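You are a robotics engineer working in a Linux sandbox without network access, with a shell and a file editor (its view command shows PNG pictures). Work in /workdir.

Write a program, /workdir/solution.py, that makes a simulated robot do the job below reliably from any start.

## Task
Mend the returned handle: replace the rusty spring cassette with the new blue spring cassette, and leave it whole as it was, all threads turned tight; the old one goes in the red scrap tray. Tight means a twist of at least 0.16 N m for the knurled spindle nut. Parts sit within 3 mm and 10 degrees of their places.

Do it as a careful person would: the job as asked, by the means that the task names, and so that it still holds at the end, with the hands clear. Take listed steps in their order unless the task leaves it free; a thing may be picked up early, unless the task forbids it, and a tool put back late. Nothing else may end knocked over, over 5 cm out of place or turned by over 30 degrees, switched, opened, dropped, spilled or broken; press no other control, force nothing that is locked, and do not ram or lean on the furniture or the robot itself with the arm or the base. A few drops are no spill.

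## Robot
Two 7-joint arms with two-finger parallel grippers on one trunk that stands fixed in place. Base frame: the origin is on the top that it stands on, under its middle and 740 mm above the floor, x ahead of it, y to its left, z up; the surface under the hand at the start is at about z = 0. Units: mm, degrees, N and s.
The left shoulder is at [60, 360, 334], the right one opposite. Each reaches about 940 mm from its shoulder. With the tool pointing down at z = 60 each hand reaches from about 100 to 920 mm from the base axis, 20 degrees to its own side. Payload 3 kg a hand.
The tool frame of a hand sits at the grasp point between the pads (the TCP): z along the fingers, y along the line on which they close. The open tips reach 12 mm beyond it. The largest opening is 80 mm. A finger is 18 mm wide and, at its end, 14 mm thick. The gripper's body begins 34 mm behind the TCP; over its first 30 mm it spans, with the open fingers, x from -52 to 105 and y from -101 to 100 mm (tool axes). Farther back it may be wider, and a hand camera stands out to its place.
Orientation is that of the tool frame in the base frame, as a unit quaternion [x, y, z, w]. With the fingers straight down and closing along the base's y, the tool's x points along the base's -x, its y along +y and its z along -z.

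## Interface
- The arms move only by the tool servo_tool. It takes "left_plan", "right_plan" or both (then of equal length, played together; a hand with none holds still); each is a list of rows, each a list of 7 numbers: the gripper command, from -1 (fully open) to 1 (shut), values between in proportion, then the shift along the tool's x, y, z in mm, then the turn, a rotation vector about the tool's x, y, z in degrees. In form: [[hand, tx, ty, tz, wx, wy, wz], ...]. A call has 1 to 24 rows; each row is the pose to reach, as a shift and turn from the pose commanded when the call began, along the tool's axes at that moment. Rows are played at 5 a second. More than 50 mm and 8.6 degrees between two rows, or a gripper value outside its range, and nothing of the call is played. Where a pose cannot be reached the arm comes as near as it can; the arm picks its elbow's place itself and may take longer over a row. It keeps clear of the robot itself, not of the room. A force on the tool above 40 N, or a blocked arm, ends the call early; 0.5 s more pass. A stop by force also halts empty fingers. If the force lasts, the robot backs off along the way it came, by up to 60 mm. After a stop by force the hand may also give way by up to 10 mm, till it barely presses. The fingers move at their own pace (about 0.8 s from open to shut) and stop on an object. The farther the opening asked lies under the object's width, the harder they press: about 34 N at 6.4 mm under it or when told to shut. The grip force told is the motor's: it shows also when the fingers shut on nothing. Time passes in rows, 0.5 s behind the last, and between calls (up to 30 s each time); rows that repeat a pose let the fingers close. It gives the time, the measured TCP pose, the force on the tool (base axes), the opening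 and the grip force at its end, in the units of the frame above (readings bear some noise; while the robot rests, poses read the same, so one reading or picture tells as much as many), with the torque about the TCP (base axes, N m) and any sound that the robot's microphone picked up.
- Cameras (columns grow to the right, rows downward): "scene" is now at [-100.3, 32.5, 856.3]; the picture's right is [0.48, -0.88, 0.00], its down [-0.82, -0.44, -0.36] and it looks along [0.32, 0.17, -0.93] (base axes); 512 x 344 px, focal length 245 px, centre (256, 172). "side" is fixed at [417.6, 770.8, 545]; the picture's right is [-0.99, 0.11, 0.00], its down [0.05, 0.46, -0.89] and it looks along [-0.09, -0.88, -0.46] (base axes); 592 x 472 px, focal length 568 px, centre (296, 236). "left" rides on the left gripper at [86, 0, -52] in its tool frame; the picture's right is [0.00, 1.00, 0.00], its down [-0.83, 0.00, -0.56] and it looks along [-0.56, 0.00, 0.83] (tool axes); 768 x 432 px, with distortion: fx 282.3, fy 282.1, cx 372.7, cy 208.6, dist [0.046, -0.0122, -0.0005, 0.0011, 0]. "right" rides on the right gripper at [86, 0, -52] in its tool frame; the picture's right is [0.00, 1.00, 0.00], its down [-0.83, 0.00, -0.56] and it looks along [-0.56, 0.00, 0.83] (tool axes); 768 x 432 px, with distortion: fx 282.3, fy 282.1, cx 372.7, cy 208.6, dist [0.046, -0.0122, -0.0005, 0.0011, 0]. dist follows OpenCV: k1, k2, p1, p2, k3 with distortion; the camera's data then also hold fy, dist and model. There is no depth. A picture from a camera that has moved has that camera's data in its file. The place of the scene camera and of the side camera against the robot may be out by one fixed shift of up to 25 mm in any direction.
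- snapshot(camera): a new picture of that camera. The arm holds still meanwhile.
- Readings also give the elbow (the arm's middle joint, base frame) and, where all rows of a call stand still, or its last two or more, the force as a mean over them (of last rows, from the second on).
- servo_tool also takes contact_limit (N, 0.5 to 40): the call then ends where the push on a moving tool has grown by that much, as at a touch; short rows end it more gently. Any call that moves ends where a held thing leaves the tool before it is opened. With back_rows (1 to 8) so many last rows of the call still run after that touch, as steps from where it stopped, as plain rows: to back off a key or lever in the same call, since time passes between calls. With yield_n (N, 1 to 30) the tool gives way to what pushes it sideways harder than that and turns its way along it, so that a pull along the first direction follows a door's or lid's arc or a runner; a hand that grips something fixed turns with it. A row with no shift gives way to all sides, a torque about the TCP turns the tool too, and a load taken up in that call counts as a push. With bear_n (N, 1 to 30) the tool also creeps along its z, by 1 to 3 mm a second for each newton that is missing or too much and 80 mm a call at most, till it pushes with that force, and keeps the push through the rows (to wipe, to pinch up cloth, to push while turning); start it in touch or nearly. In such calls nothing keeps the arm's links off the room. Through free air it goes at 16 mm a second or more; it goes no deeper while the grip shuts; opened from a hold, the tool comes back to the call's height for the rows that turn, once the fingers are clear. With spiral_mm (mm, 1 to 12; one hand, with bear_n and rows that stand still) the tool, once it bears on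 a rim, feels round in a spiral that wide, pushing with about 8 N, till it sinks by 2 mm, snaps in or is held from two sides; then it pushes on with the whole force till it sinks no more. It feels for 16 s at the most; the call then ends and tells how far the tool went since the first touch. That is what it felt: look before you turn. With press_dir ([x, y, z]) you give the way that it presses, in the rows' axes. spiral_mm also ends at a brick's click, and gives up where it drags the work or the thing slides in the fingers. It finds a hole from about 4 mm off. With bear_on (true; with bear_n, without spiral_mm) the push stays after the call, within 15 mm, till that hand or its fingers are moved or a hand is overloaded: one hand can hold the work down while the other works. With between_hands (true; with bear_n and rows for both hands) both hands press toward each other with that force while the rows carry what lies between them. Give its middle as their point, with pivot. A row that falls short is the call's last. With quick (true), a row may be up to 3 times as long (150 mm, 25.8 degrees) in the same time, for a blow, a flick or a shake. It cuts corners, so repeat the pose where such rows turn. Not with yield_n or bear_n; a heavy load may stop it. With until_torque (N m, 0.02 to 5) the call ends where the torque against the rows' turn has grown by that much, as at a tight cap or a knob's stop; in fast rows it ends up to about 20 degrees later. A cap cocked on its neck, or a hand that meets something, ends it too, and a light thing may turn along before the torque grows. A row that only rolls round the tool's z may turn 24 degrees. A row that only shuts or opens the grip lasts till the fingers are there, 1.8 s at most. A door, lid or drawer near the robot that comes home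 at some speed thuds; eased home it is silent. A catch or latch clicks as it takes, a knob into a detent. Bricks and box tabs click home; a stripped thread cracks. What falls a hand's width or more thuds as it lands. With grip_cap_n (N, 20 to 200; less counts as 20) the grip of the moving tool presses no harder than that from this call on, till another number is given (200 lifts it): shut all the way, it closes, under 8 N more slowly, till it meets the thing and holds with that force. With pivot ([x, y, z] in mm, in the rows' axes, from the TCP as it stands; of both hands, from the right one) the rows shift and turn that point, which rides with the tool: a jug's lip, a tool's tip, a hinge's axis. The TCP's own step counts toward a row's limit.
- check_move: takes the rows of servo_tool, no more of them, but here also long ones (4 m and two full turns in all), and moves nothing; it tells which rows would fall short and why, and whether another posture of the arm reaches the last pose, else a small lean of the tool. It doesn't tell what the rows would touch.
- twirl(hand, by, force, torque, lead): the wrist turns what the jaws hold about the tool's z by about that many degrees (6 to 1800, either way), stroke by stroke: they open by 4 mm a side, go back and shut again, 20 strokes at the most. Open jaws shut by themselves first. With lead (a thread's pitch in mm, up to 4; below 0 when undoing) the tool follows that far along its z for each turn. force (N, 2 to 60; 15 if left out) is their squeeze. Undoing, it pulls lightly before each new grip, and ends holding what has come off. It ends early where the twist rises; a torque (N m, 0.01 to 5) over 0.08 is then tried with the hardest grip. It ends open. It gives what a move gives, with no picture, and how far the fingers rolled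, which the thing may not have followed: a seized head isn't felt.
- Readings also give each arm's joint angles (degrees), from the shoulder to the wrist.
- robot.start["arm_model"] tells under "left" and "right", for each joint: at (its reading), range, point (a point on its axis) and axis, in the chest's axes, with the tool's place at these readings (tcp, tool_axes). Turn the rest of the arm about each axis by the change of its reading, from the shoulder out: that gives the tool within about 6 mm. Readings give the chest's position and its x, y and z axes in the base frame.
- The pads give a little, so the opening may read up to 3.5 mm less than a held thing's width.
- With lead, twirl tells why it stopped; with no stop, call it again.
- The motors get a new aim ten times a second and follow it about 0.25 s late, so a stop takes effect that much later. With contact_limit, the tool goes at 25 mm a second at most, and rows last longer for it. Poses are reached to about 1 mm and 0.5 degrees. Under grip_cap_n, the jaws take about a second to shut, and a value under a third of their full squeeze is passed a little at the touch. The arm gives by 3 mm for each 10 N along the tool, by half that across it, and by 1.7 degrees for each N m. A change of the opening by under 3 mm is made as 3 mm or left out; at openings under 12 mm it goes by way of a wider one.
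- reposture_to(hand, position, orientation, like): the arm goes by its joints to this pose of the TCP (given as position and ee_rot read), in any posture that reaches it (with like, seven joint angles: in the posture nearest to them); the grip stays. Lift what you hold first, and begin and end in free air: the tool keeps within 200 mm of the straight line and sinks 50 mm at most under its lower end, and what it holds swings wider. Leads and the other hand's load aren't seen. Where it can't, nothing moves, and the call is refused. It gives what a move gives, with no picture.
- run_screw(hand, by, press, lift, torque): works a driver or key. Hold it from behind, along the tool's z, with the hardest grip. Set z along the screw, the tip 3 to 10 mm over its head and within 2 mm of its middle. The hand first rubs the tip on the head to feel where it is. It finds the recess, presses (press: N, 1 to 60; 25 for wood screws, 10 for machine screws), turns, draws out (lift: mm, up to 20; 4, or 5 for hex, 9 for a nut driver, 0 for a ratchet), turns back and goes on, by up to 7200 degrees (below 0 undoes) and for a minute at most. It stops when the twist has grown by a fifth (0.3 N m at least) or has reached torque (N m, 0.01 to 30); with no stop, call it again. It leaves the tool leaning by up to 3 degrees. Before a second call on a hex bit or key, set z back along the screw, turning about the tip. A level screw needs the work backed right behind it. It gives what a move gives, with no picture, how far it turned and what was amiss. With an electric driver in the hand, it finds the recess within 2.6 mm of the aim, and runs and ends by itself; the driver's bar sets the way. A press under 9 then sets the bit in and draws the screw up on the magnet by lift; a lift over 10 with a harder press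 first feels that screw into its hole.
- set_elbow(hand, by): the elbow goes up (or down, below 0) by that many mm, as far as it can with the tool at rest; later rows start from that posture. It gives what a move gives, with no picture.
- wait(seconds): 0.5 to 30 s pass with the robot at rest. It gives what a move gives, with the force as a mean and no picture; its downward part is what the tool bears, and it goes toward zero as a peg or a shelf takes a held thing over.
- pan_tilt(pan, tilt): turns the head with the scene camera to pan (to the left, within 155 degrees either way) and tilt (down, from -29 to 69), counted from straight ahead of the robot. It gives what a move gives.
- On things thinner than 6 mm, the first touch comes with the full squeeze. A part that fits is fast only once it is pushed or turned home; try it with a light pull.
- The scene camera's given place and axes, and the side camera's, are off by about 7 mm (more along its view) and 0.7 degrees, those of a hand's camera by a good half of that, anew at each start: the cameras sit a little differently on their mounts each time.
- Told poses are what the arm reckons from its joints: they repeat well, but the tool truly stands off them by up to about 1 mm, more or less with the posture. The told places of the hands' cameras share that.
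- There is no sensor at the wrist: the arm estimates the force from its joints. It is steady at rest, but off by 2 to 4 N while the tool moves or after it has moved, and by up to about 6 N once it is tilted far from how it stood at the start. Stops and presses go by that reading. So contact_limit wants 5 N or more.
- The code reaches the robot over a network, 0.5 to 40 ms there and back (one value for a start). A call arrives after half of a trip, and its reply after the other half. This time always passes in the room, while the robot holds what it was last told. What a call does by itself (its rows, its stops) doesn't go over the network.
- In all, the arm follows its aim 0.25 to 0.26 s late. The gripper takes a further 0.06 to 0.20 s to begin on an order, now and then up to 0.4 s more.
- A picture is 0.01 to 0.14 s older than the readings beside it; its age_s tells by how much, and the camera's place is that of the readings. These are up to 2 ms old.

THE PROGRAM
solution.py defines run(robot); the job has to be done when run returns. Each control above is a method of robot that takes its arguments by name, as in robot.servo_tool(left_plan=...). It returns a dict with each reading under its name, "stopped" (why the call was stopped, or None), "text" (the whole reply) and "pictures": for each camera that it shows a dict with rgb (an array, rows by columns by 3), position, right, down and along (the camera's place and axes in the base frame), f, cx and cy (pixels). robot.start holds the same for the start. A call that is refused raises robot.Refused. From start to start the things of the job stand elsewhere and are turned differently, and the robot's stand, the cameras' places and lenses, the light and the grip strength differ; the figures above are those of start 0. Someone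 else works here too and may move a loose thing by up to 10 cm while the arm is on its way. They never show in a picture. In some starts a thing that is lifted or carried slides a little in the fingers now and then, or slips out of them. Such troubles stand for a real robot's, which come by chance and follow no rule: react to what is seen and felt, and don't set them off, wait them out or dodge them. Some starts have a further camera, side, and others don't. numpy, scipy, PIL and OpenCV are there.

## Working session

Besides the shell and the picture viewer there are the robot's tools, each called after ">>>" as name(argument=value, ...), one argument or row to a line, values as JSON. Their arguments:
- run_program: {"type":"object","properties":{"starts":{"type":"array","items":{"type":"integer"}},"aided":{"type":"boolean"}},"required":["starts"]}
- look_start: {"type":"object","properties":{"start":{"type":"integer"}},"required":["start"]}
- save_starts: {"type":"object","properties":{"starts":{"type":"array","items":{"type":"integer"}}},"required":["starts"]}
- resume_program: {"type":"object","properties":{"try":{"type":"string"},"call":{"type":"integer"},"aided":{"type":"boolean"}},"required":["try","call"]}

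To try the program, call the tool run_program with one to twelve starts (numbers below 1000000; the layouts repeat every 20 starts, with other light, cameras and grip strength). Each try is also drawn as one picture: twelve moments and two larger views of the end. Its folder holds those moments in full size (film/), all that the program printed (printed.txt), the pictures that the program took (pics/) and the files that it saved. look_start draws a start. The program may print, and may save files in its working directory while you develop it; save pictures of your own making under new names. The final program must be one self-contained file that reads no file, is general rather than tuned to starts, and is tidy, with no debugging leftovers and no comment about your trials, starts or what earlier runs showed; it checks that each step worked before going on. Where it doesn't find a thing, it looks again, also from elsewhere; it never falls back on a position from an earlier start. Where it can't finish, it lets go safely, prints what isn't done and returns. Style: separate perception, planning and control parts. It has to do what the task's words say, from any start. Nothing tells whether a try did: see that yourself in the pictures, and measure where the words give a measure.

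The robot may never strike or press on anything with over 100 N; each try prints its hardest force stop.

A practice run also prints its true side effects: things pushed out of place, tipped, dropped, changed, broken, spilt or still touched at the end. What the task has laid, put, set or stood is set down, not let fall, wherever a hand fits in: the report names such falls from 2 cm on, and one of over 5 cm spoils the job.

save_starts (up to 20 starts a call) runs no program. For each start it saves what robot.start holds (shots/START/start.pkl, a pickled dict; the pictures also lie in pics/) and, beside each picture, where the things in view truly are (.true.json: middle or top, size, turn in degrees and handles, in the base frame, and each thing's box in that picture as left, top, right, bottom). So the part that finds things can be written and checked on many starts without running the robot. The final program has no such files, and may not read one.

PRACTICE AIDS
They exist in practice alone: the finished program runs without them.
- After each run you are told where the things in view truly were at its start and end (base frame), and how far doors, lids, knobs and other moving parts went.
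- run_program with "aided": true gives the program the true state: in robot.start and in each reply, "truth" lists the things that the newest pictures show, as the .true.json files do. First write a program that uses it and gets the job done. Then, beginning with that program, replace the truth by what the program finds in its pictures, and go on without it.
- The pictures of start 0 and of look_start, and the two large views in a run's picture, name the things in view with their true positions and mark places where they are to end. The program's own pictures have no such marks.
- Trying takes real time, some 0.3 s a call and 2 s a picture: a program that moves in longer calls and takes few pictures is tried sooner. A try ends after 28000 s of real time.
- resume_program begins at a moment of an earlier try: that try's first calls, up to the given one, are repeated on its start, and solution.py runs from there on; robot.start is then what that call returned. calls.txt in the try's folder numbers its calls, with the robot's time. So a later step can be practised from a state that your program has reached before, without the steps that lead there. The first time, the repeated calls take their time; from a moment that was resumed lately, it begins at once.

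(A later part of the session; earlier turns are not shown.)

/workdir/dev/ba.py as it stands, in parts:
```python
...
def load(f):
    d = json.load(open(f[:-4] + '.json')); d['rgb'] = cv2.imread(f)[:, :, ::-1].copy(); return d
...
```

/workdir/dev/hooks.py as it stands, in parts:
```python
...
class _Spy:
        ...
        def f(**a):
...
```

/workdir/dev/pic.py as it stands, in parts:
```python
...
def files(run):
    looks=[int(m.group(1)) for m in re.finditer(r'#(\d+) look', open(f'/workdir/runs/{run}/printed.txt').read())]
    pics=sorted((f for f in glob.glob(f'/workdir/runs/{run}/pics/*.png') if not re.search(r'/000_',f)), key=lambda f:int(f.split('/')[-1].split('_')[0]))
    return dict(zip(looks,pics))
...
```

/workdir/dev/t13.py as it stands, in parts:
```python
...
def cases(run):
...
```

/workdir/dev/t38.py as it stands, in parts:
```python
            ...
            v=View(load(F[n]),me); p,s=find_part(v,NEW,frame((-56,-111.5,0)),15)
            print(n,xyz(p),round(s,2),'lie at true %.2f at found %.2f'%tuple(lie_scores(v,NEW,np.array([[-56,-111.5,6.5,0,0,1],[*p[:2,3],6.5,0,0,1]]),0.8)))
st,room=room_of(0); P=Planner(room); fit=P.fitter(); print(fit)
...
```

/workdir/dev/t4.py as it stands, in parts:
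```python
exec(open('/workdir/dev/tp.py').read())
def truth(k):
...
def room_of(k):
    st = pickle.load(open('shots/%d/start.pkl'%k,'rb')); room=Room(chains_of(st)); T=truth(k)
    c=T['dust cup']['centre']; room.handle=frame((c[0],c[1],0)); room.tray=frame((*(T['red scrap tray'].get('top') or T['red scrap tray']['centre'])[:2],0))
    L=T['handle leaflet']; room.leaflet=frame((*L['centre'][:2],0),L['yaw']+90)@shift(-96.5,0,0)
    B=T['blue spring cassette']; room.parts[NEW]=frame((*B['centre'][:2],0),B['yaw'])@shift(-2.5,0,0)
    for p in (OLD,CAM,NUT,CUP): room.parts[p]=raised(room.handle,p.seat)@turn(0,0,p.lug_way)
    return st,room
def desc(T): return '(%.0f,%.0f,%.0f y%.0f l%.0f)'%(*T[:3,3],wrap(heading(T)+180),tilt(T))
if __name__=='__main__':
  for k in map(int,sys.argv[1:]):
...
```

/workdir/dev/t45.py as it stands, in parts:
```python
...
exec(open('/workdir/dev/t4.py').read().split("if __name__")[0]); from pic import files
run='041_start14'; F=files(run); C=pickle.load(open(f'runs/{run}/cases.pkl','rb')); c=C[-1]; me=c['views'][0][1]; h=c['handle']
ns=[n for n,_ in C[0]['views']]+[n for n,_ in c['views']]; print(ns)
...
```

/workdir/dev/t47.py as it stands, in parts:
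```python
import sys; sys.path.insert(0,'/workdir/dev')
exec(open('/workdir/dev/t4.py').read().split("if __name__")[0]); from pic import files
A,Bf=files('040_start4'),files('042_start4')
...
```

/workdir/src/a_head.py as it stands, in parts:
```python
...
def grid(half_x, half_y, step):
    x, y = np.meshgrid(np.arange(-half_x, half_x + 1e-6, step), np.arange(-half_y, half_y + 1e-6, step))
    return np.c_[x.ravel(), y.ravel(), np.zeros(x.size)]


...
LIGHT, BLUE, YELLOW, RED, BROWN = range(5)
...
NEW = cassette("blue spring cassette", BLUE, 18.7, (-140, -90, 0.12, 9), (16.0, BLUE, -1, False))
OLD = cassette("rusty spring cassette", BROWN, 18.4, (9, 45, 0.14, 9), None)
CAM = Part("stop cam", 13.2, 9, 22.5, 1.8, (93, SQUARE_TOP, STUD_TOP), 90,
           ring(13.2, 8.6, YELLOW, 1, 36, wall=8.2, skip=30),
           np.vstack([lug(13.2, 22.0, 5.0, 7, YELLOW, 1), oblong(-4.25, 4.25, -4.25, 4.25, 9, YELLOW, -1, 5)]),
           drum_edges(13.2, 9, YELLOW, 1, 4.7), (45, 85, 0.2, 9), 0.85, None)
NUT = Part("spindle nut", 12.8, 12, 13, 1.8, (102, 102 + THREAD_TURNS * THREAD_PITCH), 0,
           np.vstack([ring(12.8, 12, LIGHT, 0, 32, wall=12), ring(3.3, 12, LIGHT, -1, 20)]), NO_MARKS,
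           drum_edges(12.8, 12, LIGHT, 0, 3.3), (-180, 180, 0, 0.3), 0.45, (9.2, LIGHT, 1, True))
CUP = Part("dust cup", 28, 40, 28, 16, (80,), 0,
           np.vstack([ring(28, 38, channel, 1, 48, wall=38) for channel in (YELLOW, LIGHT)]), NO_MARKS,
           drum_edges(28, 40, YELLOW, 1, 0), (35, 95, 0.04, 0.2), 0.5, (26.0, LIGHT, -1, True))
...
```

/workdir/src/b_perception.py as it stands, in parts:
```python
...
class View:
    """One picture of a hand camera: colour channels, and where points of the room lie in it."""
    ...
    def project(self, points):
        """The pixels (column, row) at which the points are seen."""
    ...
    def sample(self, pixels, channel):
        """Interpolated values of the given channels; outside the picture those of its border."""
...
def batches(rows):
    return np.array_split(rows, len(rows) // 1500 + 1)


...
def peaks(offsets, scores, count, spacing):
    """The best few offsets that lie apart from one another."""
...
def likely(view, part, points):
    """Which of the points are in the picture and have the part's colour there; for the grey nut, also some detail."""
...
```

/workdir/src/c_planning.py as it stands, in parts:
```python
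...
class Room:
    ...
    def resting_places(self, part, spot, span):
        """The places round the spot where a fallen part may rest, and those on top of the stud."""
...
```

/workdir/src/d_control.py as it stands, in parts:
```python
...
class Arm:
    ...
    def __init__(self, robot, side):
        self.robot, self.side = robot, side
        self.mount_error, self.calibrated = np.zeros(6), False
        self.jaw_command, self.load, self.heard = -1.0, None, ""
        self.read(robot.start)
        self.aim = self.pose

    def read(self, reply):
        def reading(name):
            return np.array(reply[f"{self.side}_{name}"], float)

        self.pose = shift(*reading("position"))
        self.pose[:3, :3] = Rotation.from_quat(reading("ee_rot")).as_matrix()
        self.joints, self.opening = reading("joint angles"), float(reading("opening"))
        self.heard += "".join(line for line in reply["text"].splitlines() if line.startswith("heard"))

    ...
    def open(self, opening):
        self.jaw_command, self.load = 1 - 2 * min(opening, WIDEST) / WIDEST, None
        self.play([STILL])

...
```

View /workdir/v/a.png

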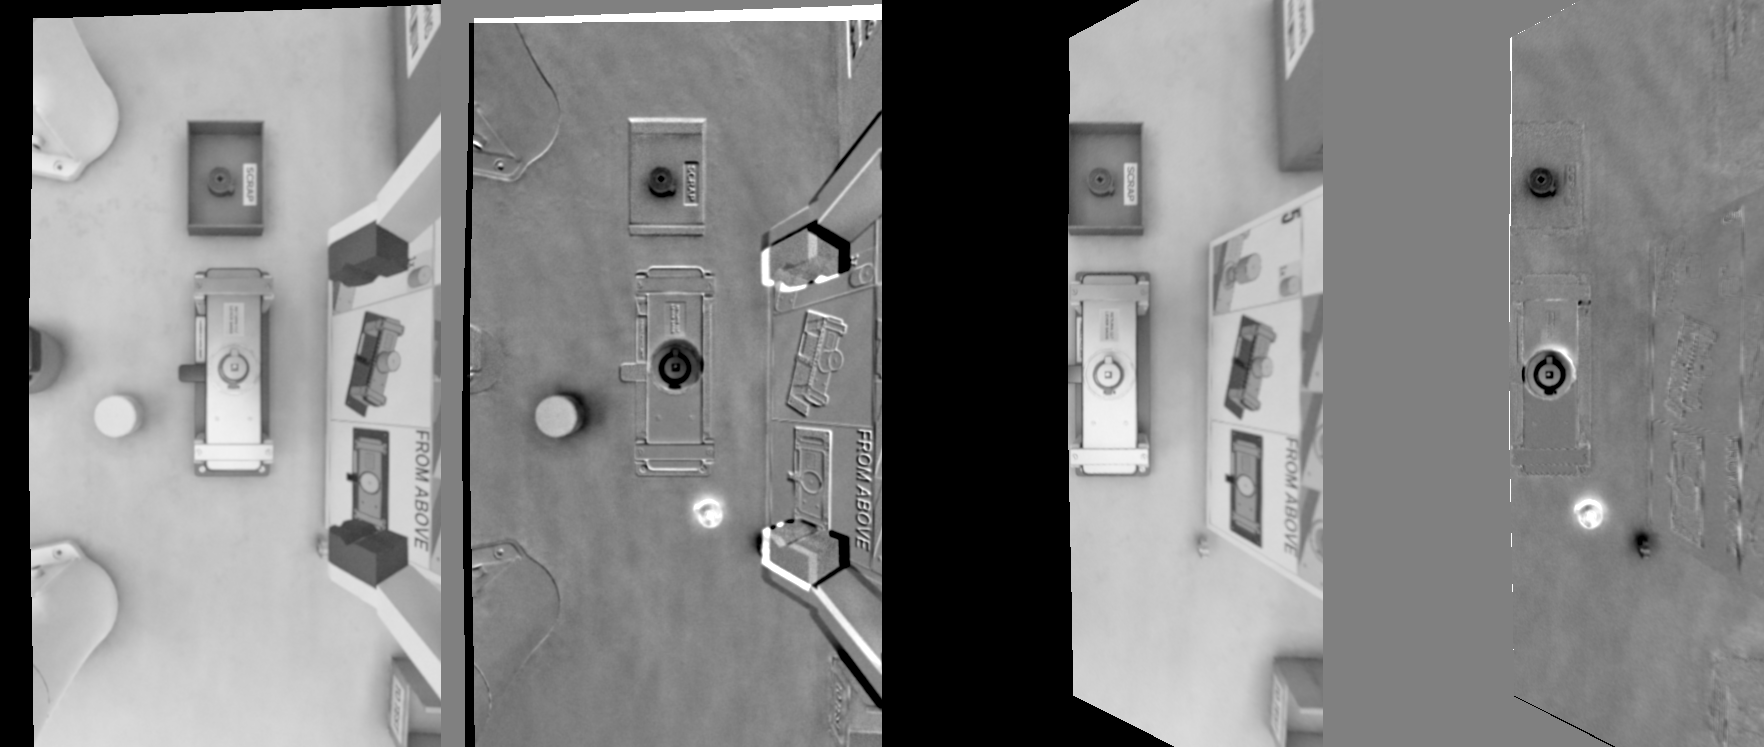

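```bash
cd /workdir && cat > dev/t48.py <<'EOF'
import sys; sys.path.insert(0,'/workdir/dev')
exec(open('/workdir/dev/t4.py').read().split("if __name__")[0]); from pic import files
PARTS={p.name:p for p in (NEW,OLD,CAM,NUT,CUP)}
st,room=room_of(0)
def change(pairs, points):
    patches, seen, total = points[:, None] + grid(8, 8, 4), np.zeros(len(points)), np.zeros(len(points))
    for before, after in pairs:
        old, new = (view.sample(view.project(patches), LIGHT) for view in (before, after))
        inside = after.inside(after.project(points))
        seen += inside
        total += inside * np.clip((new - old).std(1) / (0.025 + 0.25 * old.std(1)) - 0.6, 0, 1.4) / 1.4
    return total / (seen + 1)
def scenes():
    for run in sorted(r.split('/')[-1] for a in sys.argv[1:] for r in glob.glob('runs/'+a+'*')):
        F=files(run); told={n:np.r_[(d:=json.load(open(f[:-4]+'.json')))['position'],300*np.array(d['along']),300*np.array(d['right'])] for n,f in F.items()}
        log=open(f'runs/{run}/printed.txt').read(); first=sorted(F)[:log.split('  calibrate')[0].count(' look ')]
        for c in pickle.load(open(f'runs/{run}/cases.pkl','rb')):
            if c['close'] or len(c['views'])<4 or c['true'] is None: continue
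            last=c['views'][-1][0]; me=c['views'][0][1]; pairs=[]
            for n in first:
                m=[k for k in F if first[-1]<k<=last and np.linalg.norm(told[k]-told[n])<4]
                if m: e=me if m[-1] in dict(c['views']) else np.zeros(6); pairs.append((View(load(F[n]),e),View(load(F[m[-1]]),e)))
            room.handle,room.tray,room.leaflet=c['handle'],c['tray'],c['leaflet']; room.parts={PARTS[n]:q for n,q in c['parts'].items()}
            yield run,PARTS[c['part']],pairs,np.array(c['true']['centre'],float)
if __name__=='__main__':
  for run,part,pairs,t in scenes():
    t0=time.time(); pl=room.resting_places(part,room.handle[:3,3],400)+[0,0,8]
    pl=pl[np.mean([likely(a,part,pl) for _,a in pairs],0)>0.2]
    s=np.concatenate([change(pairs,b) for b in batches(pl)]); pk=peaks(pl,s,7,25)
    print(run,len(pairs),len(pl),' '.join('%s%.2f(%.0f,%.0f,%.0f)'%('*'*int(np.linalg.norm(p-t)<16),change(pairs,p[None])[0],*(p-room.handle[:3,3])) for p in pk),'true %.2f'%change(pairs,t[None])[0],'%.0fs'%(time.time()-t0),flush=True)
EOF
timeout 560 python3 dev/t48.py 041_start4 041_start8 041_start12 & timeout 560 python3 dev/t48.py 041_start13 041_start14 041_start18 040_start4 039_start93; wait
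```

```text
040_start4 5 10560 0.83(-6,-32,88) 0.83(19,-22,88) 0.83(-26,-10,88) 0.83(-6,-10,110) 0.83(16,-0,101) 0.83(-22,16,88) 0.83(3,19,88) true 0.82 1s
041_start12 7 11341 0.88(-10,-32,88) 0.88(16,-22,88) 0.88(-0,-13,110) 0.88(-22,-10,88) 0.88(19,3,88) 0.88(-13,10,101) 0.88(3,26,88) true 0.88 1s
041_start13 7 13331 0.88(-10,-32,88) 0.88(16,-22,88) 0.88(-0,-13,110) 0.88(-22,-10,88) 0.88(19,3,88) 0.88(-13,10,101) 0.88(3,26,88) true 0.88 1s
041_start12 7 11451 0.88(-6,-32,88) 0.88(16,-19,88) 0.88(-0,-13,110) 0.88(-22,-10,88) 0.88(16,6,101) 0.88(-13,10,101) 0.88(3,26,88) true 0.74 1s
041_start13 7 13344 0.88(-10,-32,88) 0.88(16,-22,88) 0.88(-0,-13,110) 0.88(-22,-10,88) 0.88(19,3,88) 0.88(-13,10,101) 0.88(3,26,88) true 0.88 1s
041_start4 7 14393 0.88(-6,-29,88) 0.88(19,-19,88) 0.88(-3,-13,110) 0.88(-22,-6,88) 0.88(16,3,101) 0.88(-13,13,101) 0.88(6,22,88) true 0.88 1s
041_start13 7 13508 0.88(-10,-32,88) 0.88(16,-22,88) 0.88(-0,-13,110) 0.88(-22,-10,88) 0.88(19,3,88) 0.88(-13,10,101) 0.88(3,26,88) true 0.86 1s
041_start4 7 14373 0.88(-6,-29,88) 0.88(19,-19,88) 0.88(-3,-13,110) 0.88(-22,-6,88) 0.88(16,3,101) 0.88(-13,13,101) 0.88(6,22,88) true 0.88 1s
041_start14 7 14582 0.88(-13,-29,88) 0.88(13,-19,88) 0.88(-16,-6,101) 0.88(16,3,101) 0.88(-22,16,88) 0.88(3,22,88) *0.88(3,74,88) true 0.88 1s
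041_start4 7 14363 0.88(-6,-29,88) 0.88(19,-19,88) 0.88(-3,-13,110) 0.88(-22,-6,88) 0.88(16,3,101) 0.88(-13,13,101) 0.88(6,22,88) true 0.88 1s
041_start18 7 11646 0.88(-6,-26,88) 0.88(19,-19,88) 0.88(-0,-13,110) 0.88(-19,-3,88) 0.88(16,6,101) 0.88(-10,16,101) 0.88(10,29,88) true 0.78 1s
041_start8 7 13750 0.88(-6,-32,88) 0.88(19,-26,88) 0.88(-3,-13,110) 0.88(-19,-10,88) 0.88(19,-0,88) 0.88(-13,13,101) 0.88(6,22,88) true 0.84 1s
041_start18 7 11830 0.88(-6,-26,88) 0.88(19,-22,88) 0.88(-0,-13,110) 0.88(-19,-3,88) 0.88(19,3,88) 0.88(-3,13,110) 0.88(-16,22,88) true 0.88 1s
041_start8 7 13766 0.88(-6,-32,88) 0.88(19,-26,88) 0.88(-3,-13,110) 0.88(-19,-10,88) 0.88(19,-0,88) 0.88(-10,13,101) 0.88(10,26,88) true 0.85 1s
041_start8 7 13693 0.88(-6,-32,88) 0.88(19,-22,88) 0.88(-3,-13,110) 0.88(-19,-10,88) 0.88(16,3,101) 0.88(-13,13,101) 0.88(6,22,88) true 0.88 1s
```

```bash
cd /workdir && ls && ls src dev bak && wc -l src/*.py && cat dev/mk.sh && cat dev/hooks.py
```

```text
__pycache__
bak
dev
pics
runs
shots
solution.py
src
start0
v
bak:
solution_037.py
src_026b
src_028
src_033
src_036
src_037
src_040

dev:
ba.py
base.py
crop.py
drops.py
ds.sh
e1.py
e10.py
e11.py
e12.py
e13.py
e15.py
e2.py
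e3.py
e4.py
e5.py
e6.py
e7.py
e8.py
e9.py
ed.py
f.sh
fix1.npy
hooks.py
kin.py
lg.sh
m2.py
m3.py
m4.py
meas.py
mk.sh
mont.py
nutdrop.py
nutoff.py
pic.py
resume.py
slips.py
sum.sh
t1.py
t10.py
t11.py
t12.py
t13.py
t14.py
t15.py
t16.py
t17.py
t18.py
t2.py
t20.py
t21.py
t22.py
t23.py
t24.py
t25.py
t26.py
t27.py
t28.py
t29.py
t3.py
t30.py
t31.py
t32.py
t33.py
t34.py
t35.py
t36.py
t37.py
t38.py
t39.py
t4.py
t40.py
t41.py
t42.py
t43.py
t44.py
t45.py
t46.py
t47.py
t48.py
t4all.sh
t5.py
t6.py
t7.py
t8.py
t9.py
tp.py
unused.py
x1.py
x2.py
x3.py

src:
a_head.py
b_perception.py
c_planning.py
d_control.py
  250 src/a_head.py
  448 src/b_perception.py
  599 src/c_planning.py
  649 src/d_control.py
 1946 total
#!/bin/bash
# mk.sh [final | extra dev files]
cd /workdir
if [ "$1" = final ]; then cat src/*.py > solution.py; else cat src/*.py dev/hooks.py "$@" > solution.py; fi
python3 -m py_compile solution.py && python3 -m pyflakes solution.py 2>/dev/null | head; wc -l solution.py


# ---- dev hooks ----
import time as _time
np.set_printoptions(suppress=True, linewidth=220, precision=2)
_S = dict(n=0, truth={}, t=0)
def _xyz(p): return '(%.1f %.1f %.1f y%.1f t%.1f)' % (*p[:3, 3], heading(p), tilt(p))
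def _extra(rep):
    skip = ('time_s', 'left_', 'right_', 'chest', 'head pan', 'right joints', 'left joints')
    s = ' | '.join(l for l in rep['text'].split('\n') if not l.startswith(skip))
    for a, b in (('the force on the tool changed by as much as was asked', 'TOUCH'), ("; the commanded pose now lies on the row's line, as far along as the tool got", ''),
                 ('; the commanded pose is now the measured one', ''), ('stopped in row ', 'row'), (' (left hand):', ''), (' (right hand):', ''),
                 ('it sank and bears again, or is held from two sides', 'SANK'), (' tool went since the first touch', '')):
        s = s.replace(a, b)
    return s[:200]
class _Spy:
    def __init__(self, robot): self.r = robot; self.start = robot.start; self.Refused = robot.Refused
    def __getattr__(self, control):
        def f(**a):
            side = a.get('hand') or a.get('camera') or ('left' if 'left_plan' in a else 'right')
            try: rep = getattr(self.r, control)(**a)
            except self.Refused as e:
                print('   REFUSED', control, side, np.round(a.get('position', 0)), np.round(a.get('like', 0)), e); raise
            _S['n'] += 1
            if control == 'snapshot':
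                _S['truth'] = {t['name']: t for t in rep.get('truth', [])}
                print('   #%d look' % _S['n'], side, {n[:4]: (t['centre'], t['yaw'], t['tilt']) for n, t in _S['truth'].items() if n.split()[-1] in ('cassette', 'cam', 'nut', 'cup') and abs(t['tilt']) > 2} or '')
                return rep
            pose = shift(*rep[side + '_position']); pose[:3, :3] = Rotation.from_quat(rep[side + '_ee_rot']).as_matrix(); q = np.array(rep[side + '_joint angles'])
            opts = ' '.join('%s=%g' % (k[:6], v) for k, v in a.items() if k not in ('left_plan', 'right_plan', 'hand', 'position', 'orientation', 'like'))
            rows = a.get(side + '_plan')
            print('   #%d %.0fs %s %s %s %s%s f%s op%.1f/%.0f %s' % (_S['n'], rep['time_s'], side[0], control[:5] + (str(len(rows)) if rows else ''), opts, _xyz(pose @ turn(0, 180, 0)),
                  ' q' + str(np.round(q).astype(int).tolist()).replace(' ', '') if control != 'servo_tool' else '', str(np.round(rep[side + '_wrist_force']).astype(int).tolist()).replace(' ', ''), rep[side + '_opening'], rep[side + '_finger_force'], ('T%.2f ' % rep[side + '_torque'][2] if abs(rep[side + '_torque'][2]) > 0.12 else '') + _extra(rep)),
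                  ('dq %.0f' % np.abs(q - a['like']).max()) if 'like' in a else '')
            return rep
        return f
def _true(part):
    for n, t in _S['truth'].items():
        if part.name in n: return 'TRUE %s y%s t%s' % (t['centre'], t['yaw'], t['tilt'])
    return ''
_fp = find_part
def find_part(view, part, near, span, *a, **k):
    pose, share = _fp(view, part, near, span, *a, **k)
    if share > .3 or span < 500: print('  find', part.name[:9], span, _xyz(pose), 'share %.2f' % share, _true(part))
    return pose, share
_fs = find_on_spindle
def find_on_spindle(view, part, handle):
    pose, share = _fs(view, part, handle)
    print('  spindle', part.name[:9], _xyz(pose), 'dz %.1f' % (pose[2, 3] - part.seat), 'share %.2f' % share, _true(part)); return pose, share
_ff = find_fallen
_CASES = []
def find_fallen(views, part, places, floor):
    r = _ff(views, part, places, floor); close = _S.get('inspecting', False); room = _S['job'].room
    t = [t for n, t in _S['truth'].items() if part.name in n]
    _CASES.append(dict(part=part.name, close=close, views=[(v.n, v.me) for v in views], places=places.astype(np.float32) if close else None, true=t[0] if t else None,
                       handle=room.handle, tray=room.tray, leaflet=room.leaflet, parts={p.name: q for p, q in room.parts.items()}))
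    print('  INSPECT' if close else '  fallen', part.name[:9], len(views), ' | '.join('%.2f (%.0f %.0f %.0f) t%.0f b%.0f' % (sc, *part.middle(l), tilt(l), bearing(l[:3, 2])) for l, sc in r[:2 if close else 3]), _true(part)); return r
_insp = Job.inspect
def _insp2(self, *a):
    _S['inspecting'] = True
    try: return _insp(self, *a)
    finally: _S['inspecting'] = False
Job.inspect = _insp2
_look = Arm.look
def _look2(self):
    v = _look(self); v.n, v.me = _S['n'], self.mount_error.copy(); return v
Arm.look = _look2
_init = Job.__init__
def _init2(self, robot): _init(self, robot); _S['job'] = self
Job.__init__ = _init2
_un = unchanged
def unchanged(pairs, points):
    r = _un(pairs, points)
    if pairs:
        t = [t['centre'] for n, t in _S['truth'].items() if 'nut' in n or 'cam' in n]
        def vals(p):
            o, n = (np.array([v.sample(v.project(p + grid(8, 8, 4)), LIGHT) for v in vs]) for vs in zip(*pairs)); return ','.join('%.0f/%.0f' % (100 * a, 100 * b) for a, b in zip((n - o).std(1), o.std(1)))
        print('  UNCHANGED %.2f' % r.mean(), 'foot %.2f plate %.2f' % tuple(r[points[:, 2] == z + 10].mean() if (points[:, 2] == z + 10).any() else -1 for z in (8, 80)), [(p, vals(np.array(p, float)), bool(_un(pairs, np.array([p], float))[0])) for p in t])
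    return r
_ud = upside_down
def upside_down(view, part, pose):
    r = _ud(view, part, pose)
    if r: print('  UPSIDE DOWN', part.name[:9], _true(part))
    return r
_cal = calibrate
def calibrate(views, handle):
    r = _cal(views, handle); print('  calibrate', len(views), r[0], _xyz(handle), '->', _xyz(r[1]), 'share %.2f' % r[2]); return r
for _n in ('find_handle', 'find_tray', 'find_leaflet'):
    def _w(f, n):
        def g(*a):
            r = f(*a); print('  ' + n, None if r is None else _xyz(r)); return r
        return g
    globals()[_n] = _w(globals()[_n], _n)
_nl = Planner.next_leg
def _next(self, part, goal, fitter):
    t = _time.process_time(); leg = _nl(self, part, goal, fitter)
    print('  leg', part.name[:9], leg and (leg.side, _xyz(leg.tool(self.room.parts[part]) @ turn(0, 180, 0)), 'aside %.0f' % leg.aside, 'direct' if leg.goal is goal else 'relay' if leg.goal.kind != 'rest' else 'righting, to tilt %.0f' % tilt(leg.goal.places[0]), 'cost %.1f' % leg.cost), '%.1fs' % (_time.process_time() - t)); return leg
Planner.next_leg = _next
_run = run
def run(robot):
    try: _run(_Spy(robot))
    except Exception:
        import traceback; print(traceback.format_exc())
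    finally:
        import pickle; pickle.dump(_CASES, open('cases.pkl', 'wb')); print('.' * int(_S.get('pad', 2600)))
_steps = Job.steps
def _steps2(self):
    def w(f):
        def g():
            try: f()
            except Trouble: raise
            except Exception:
                import traceback; print(traceback.format_exc()); raise
        return g
    return [(n, w(f)) for n, f in _steps(self)]
Job.steps = _steps2
```

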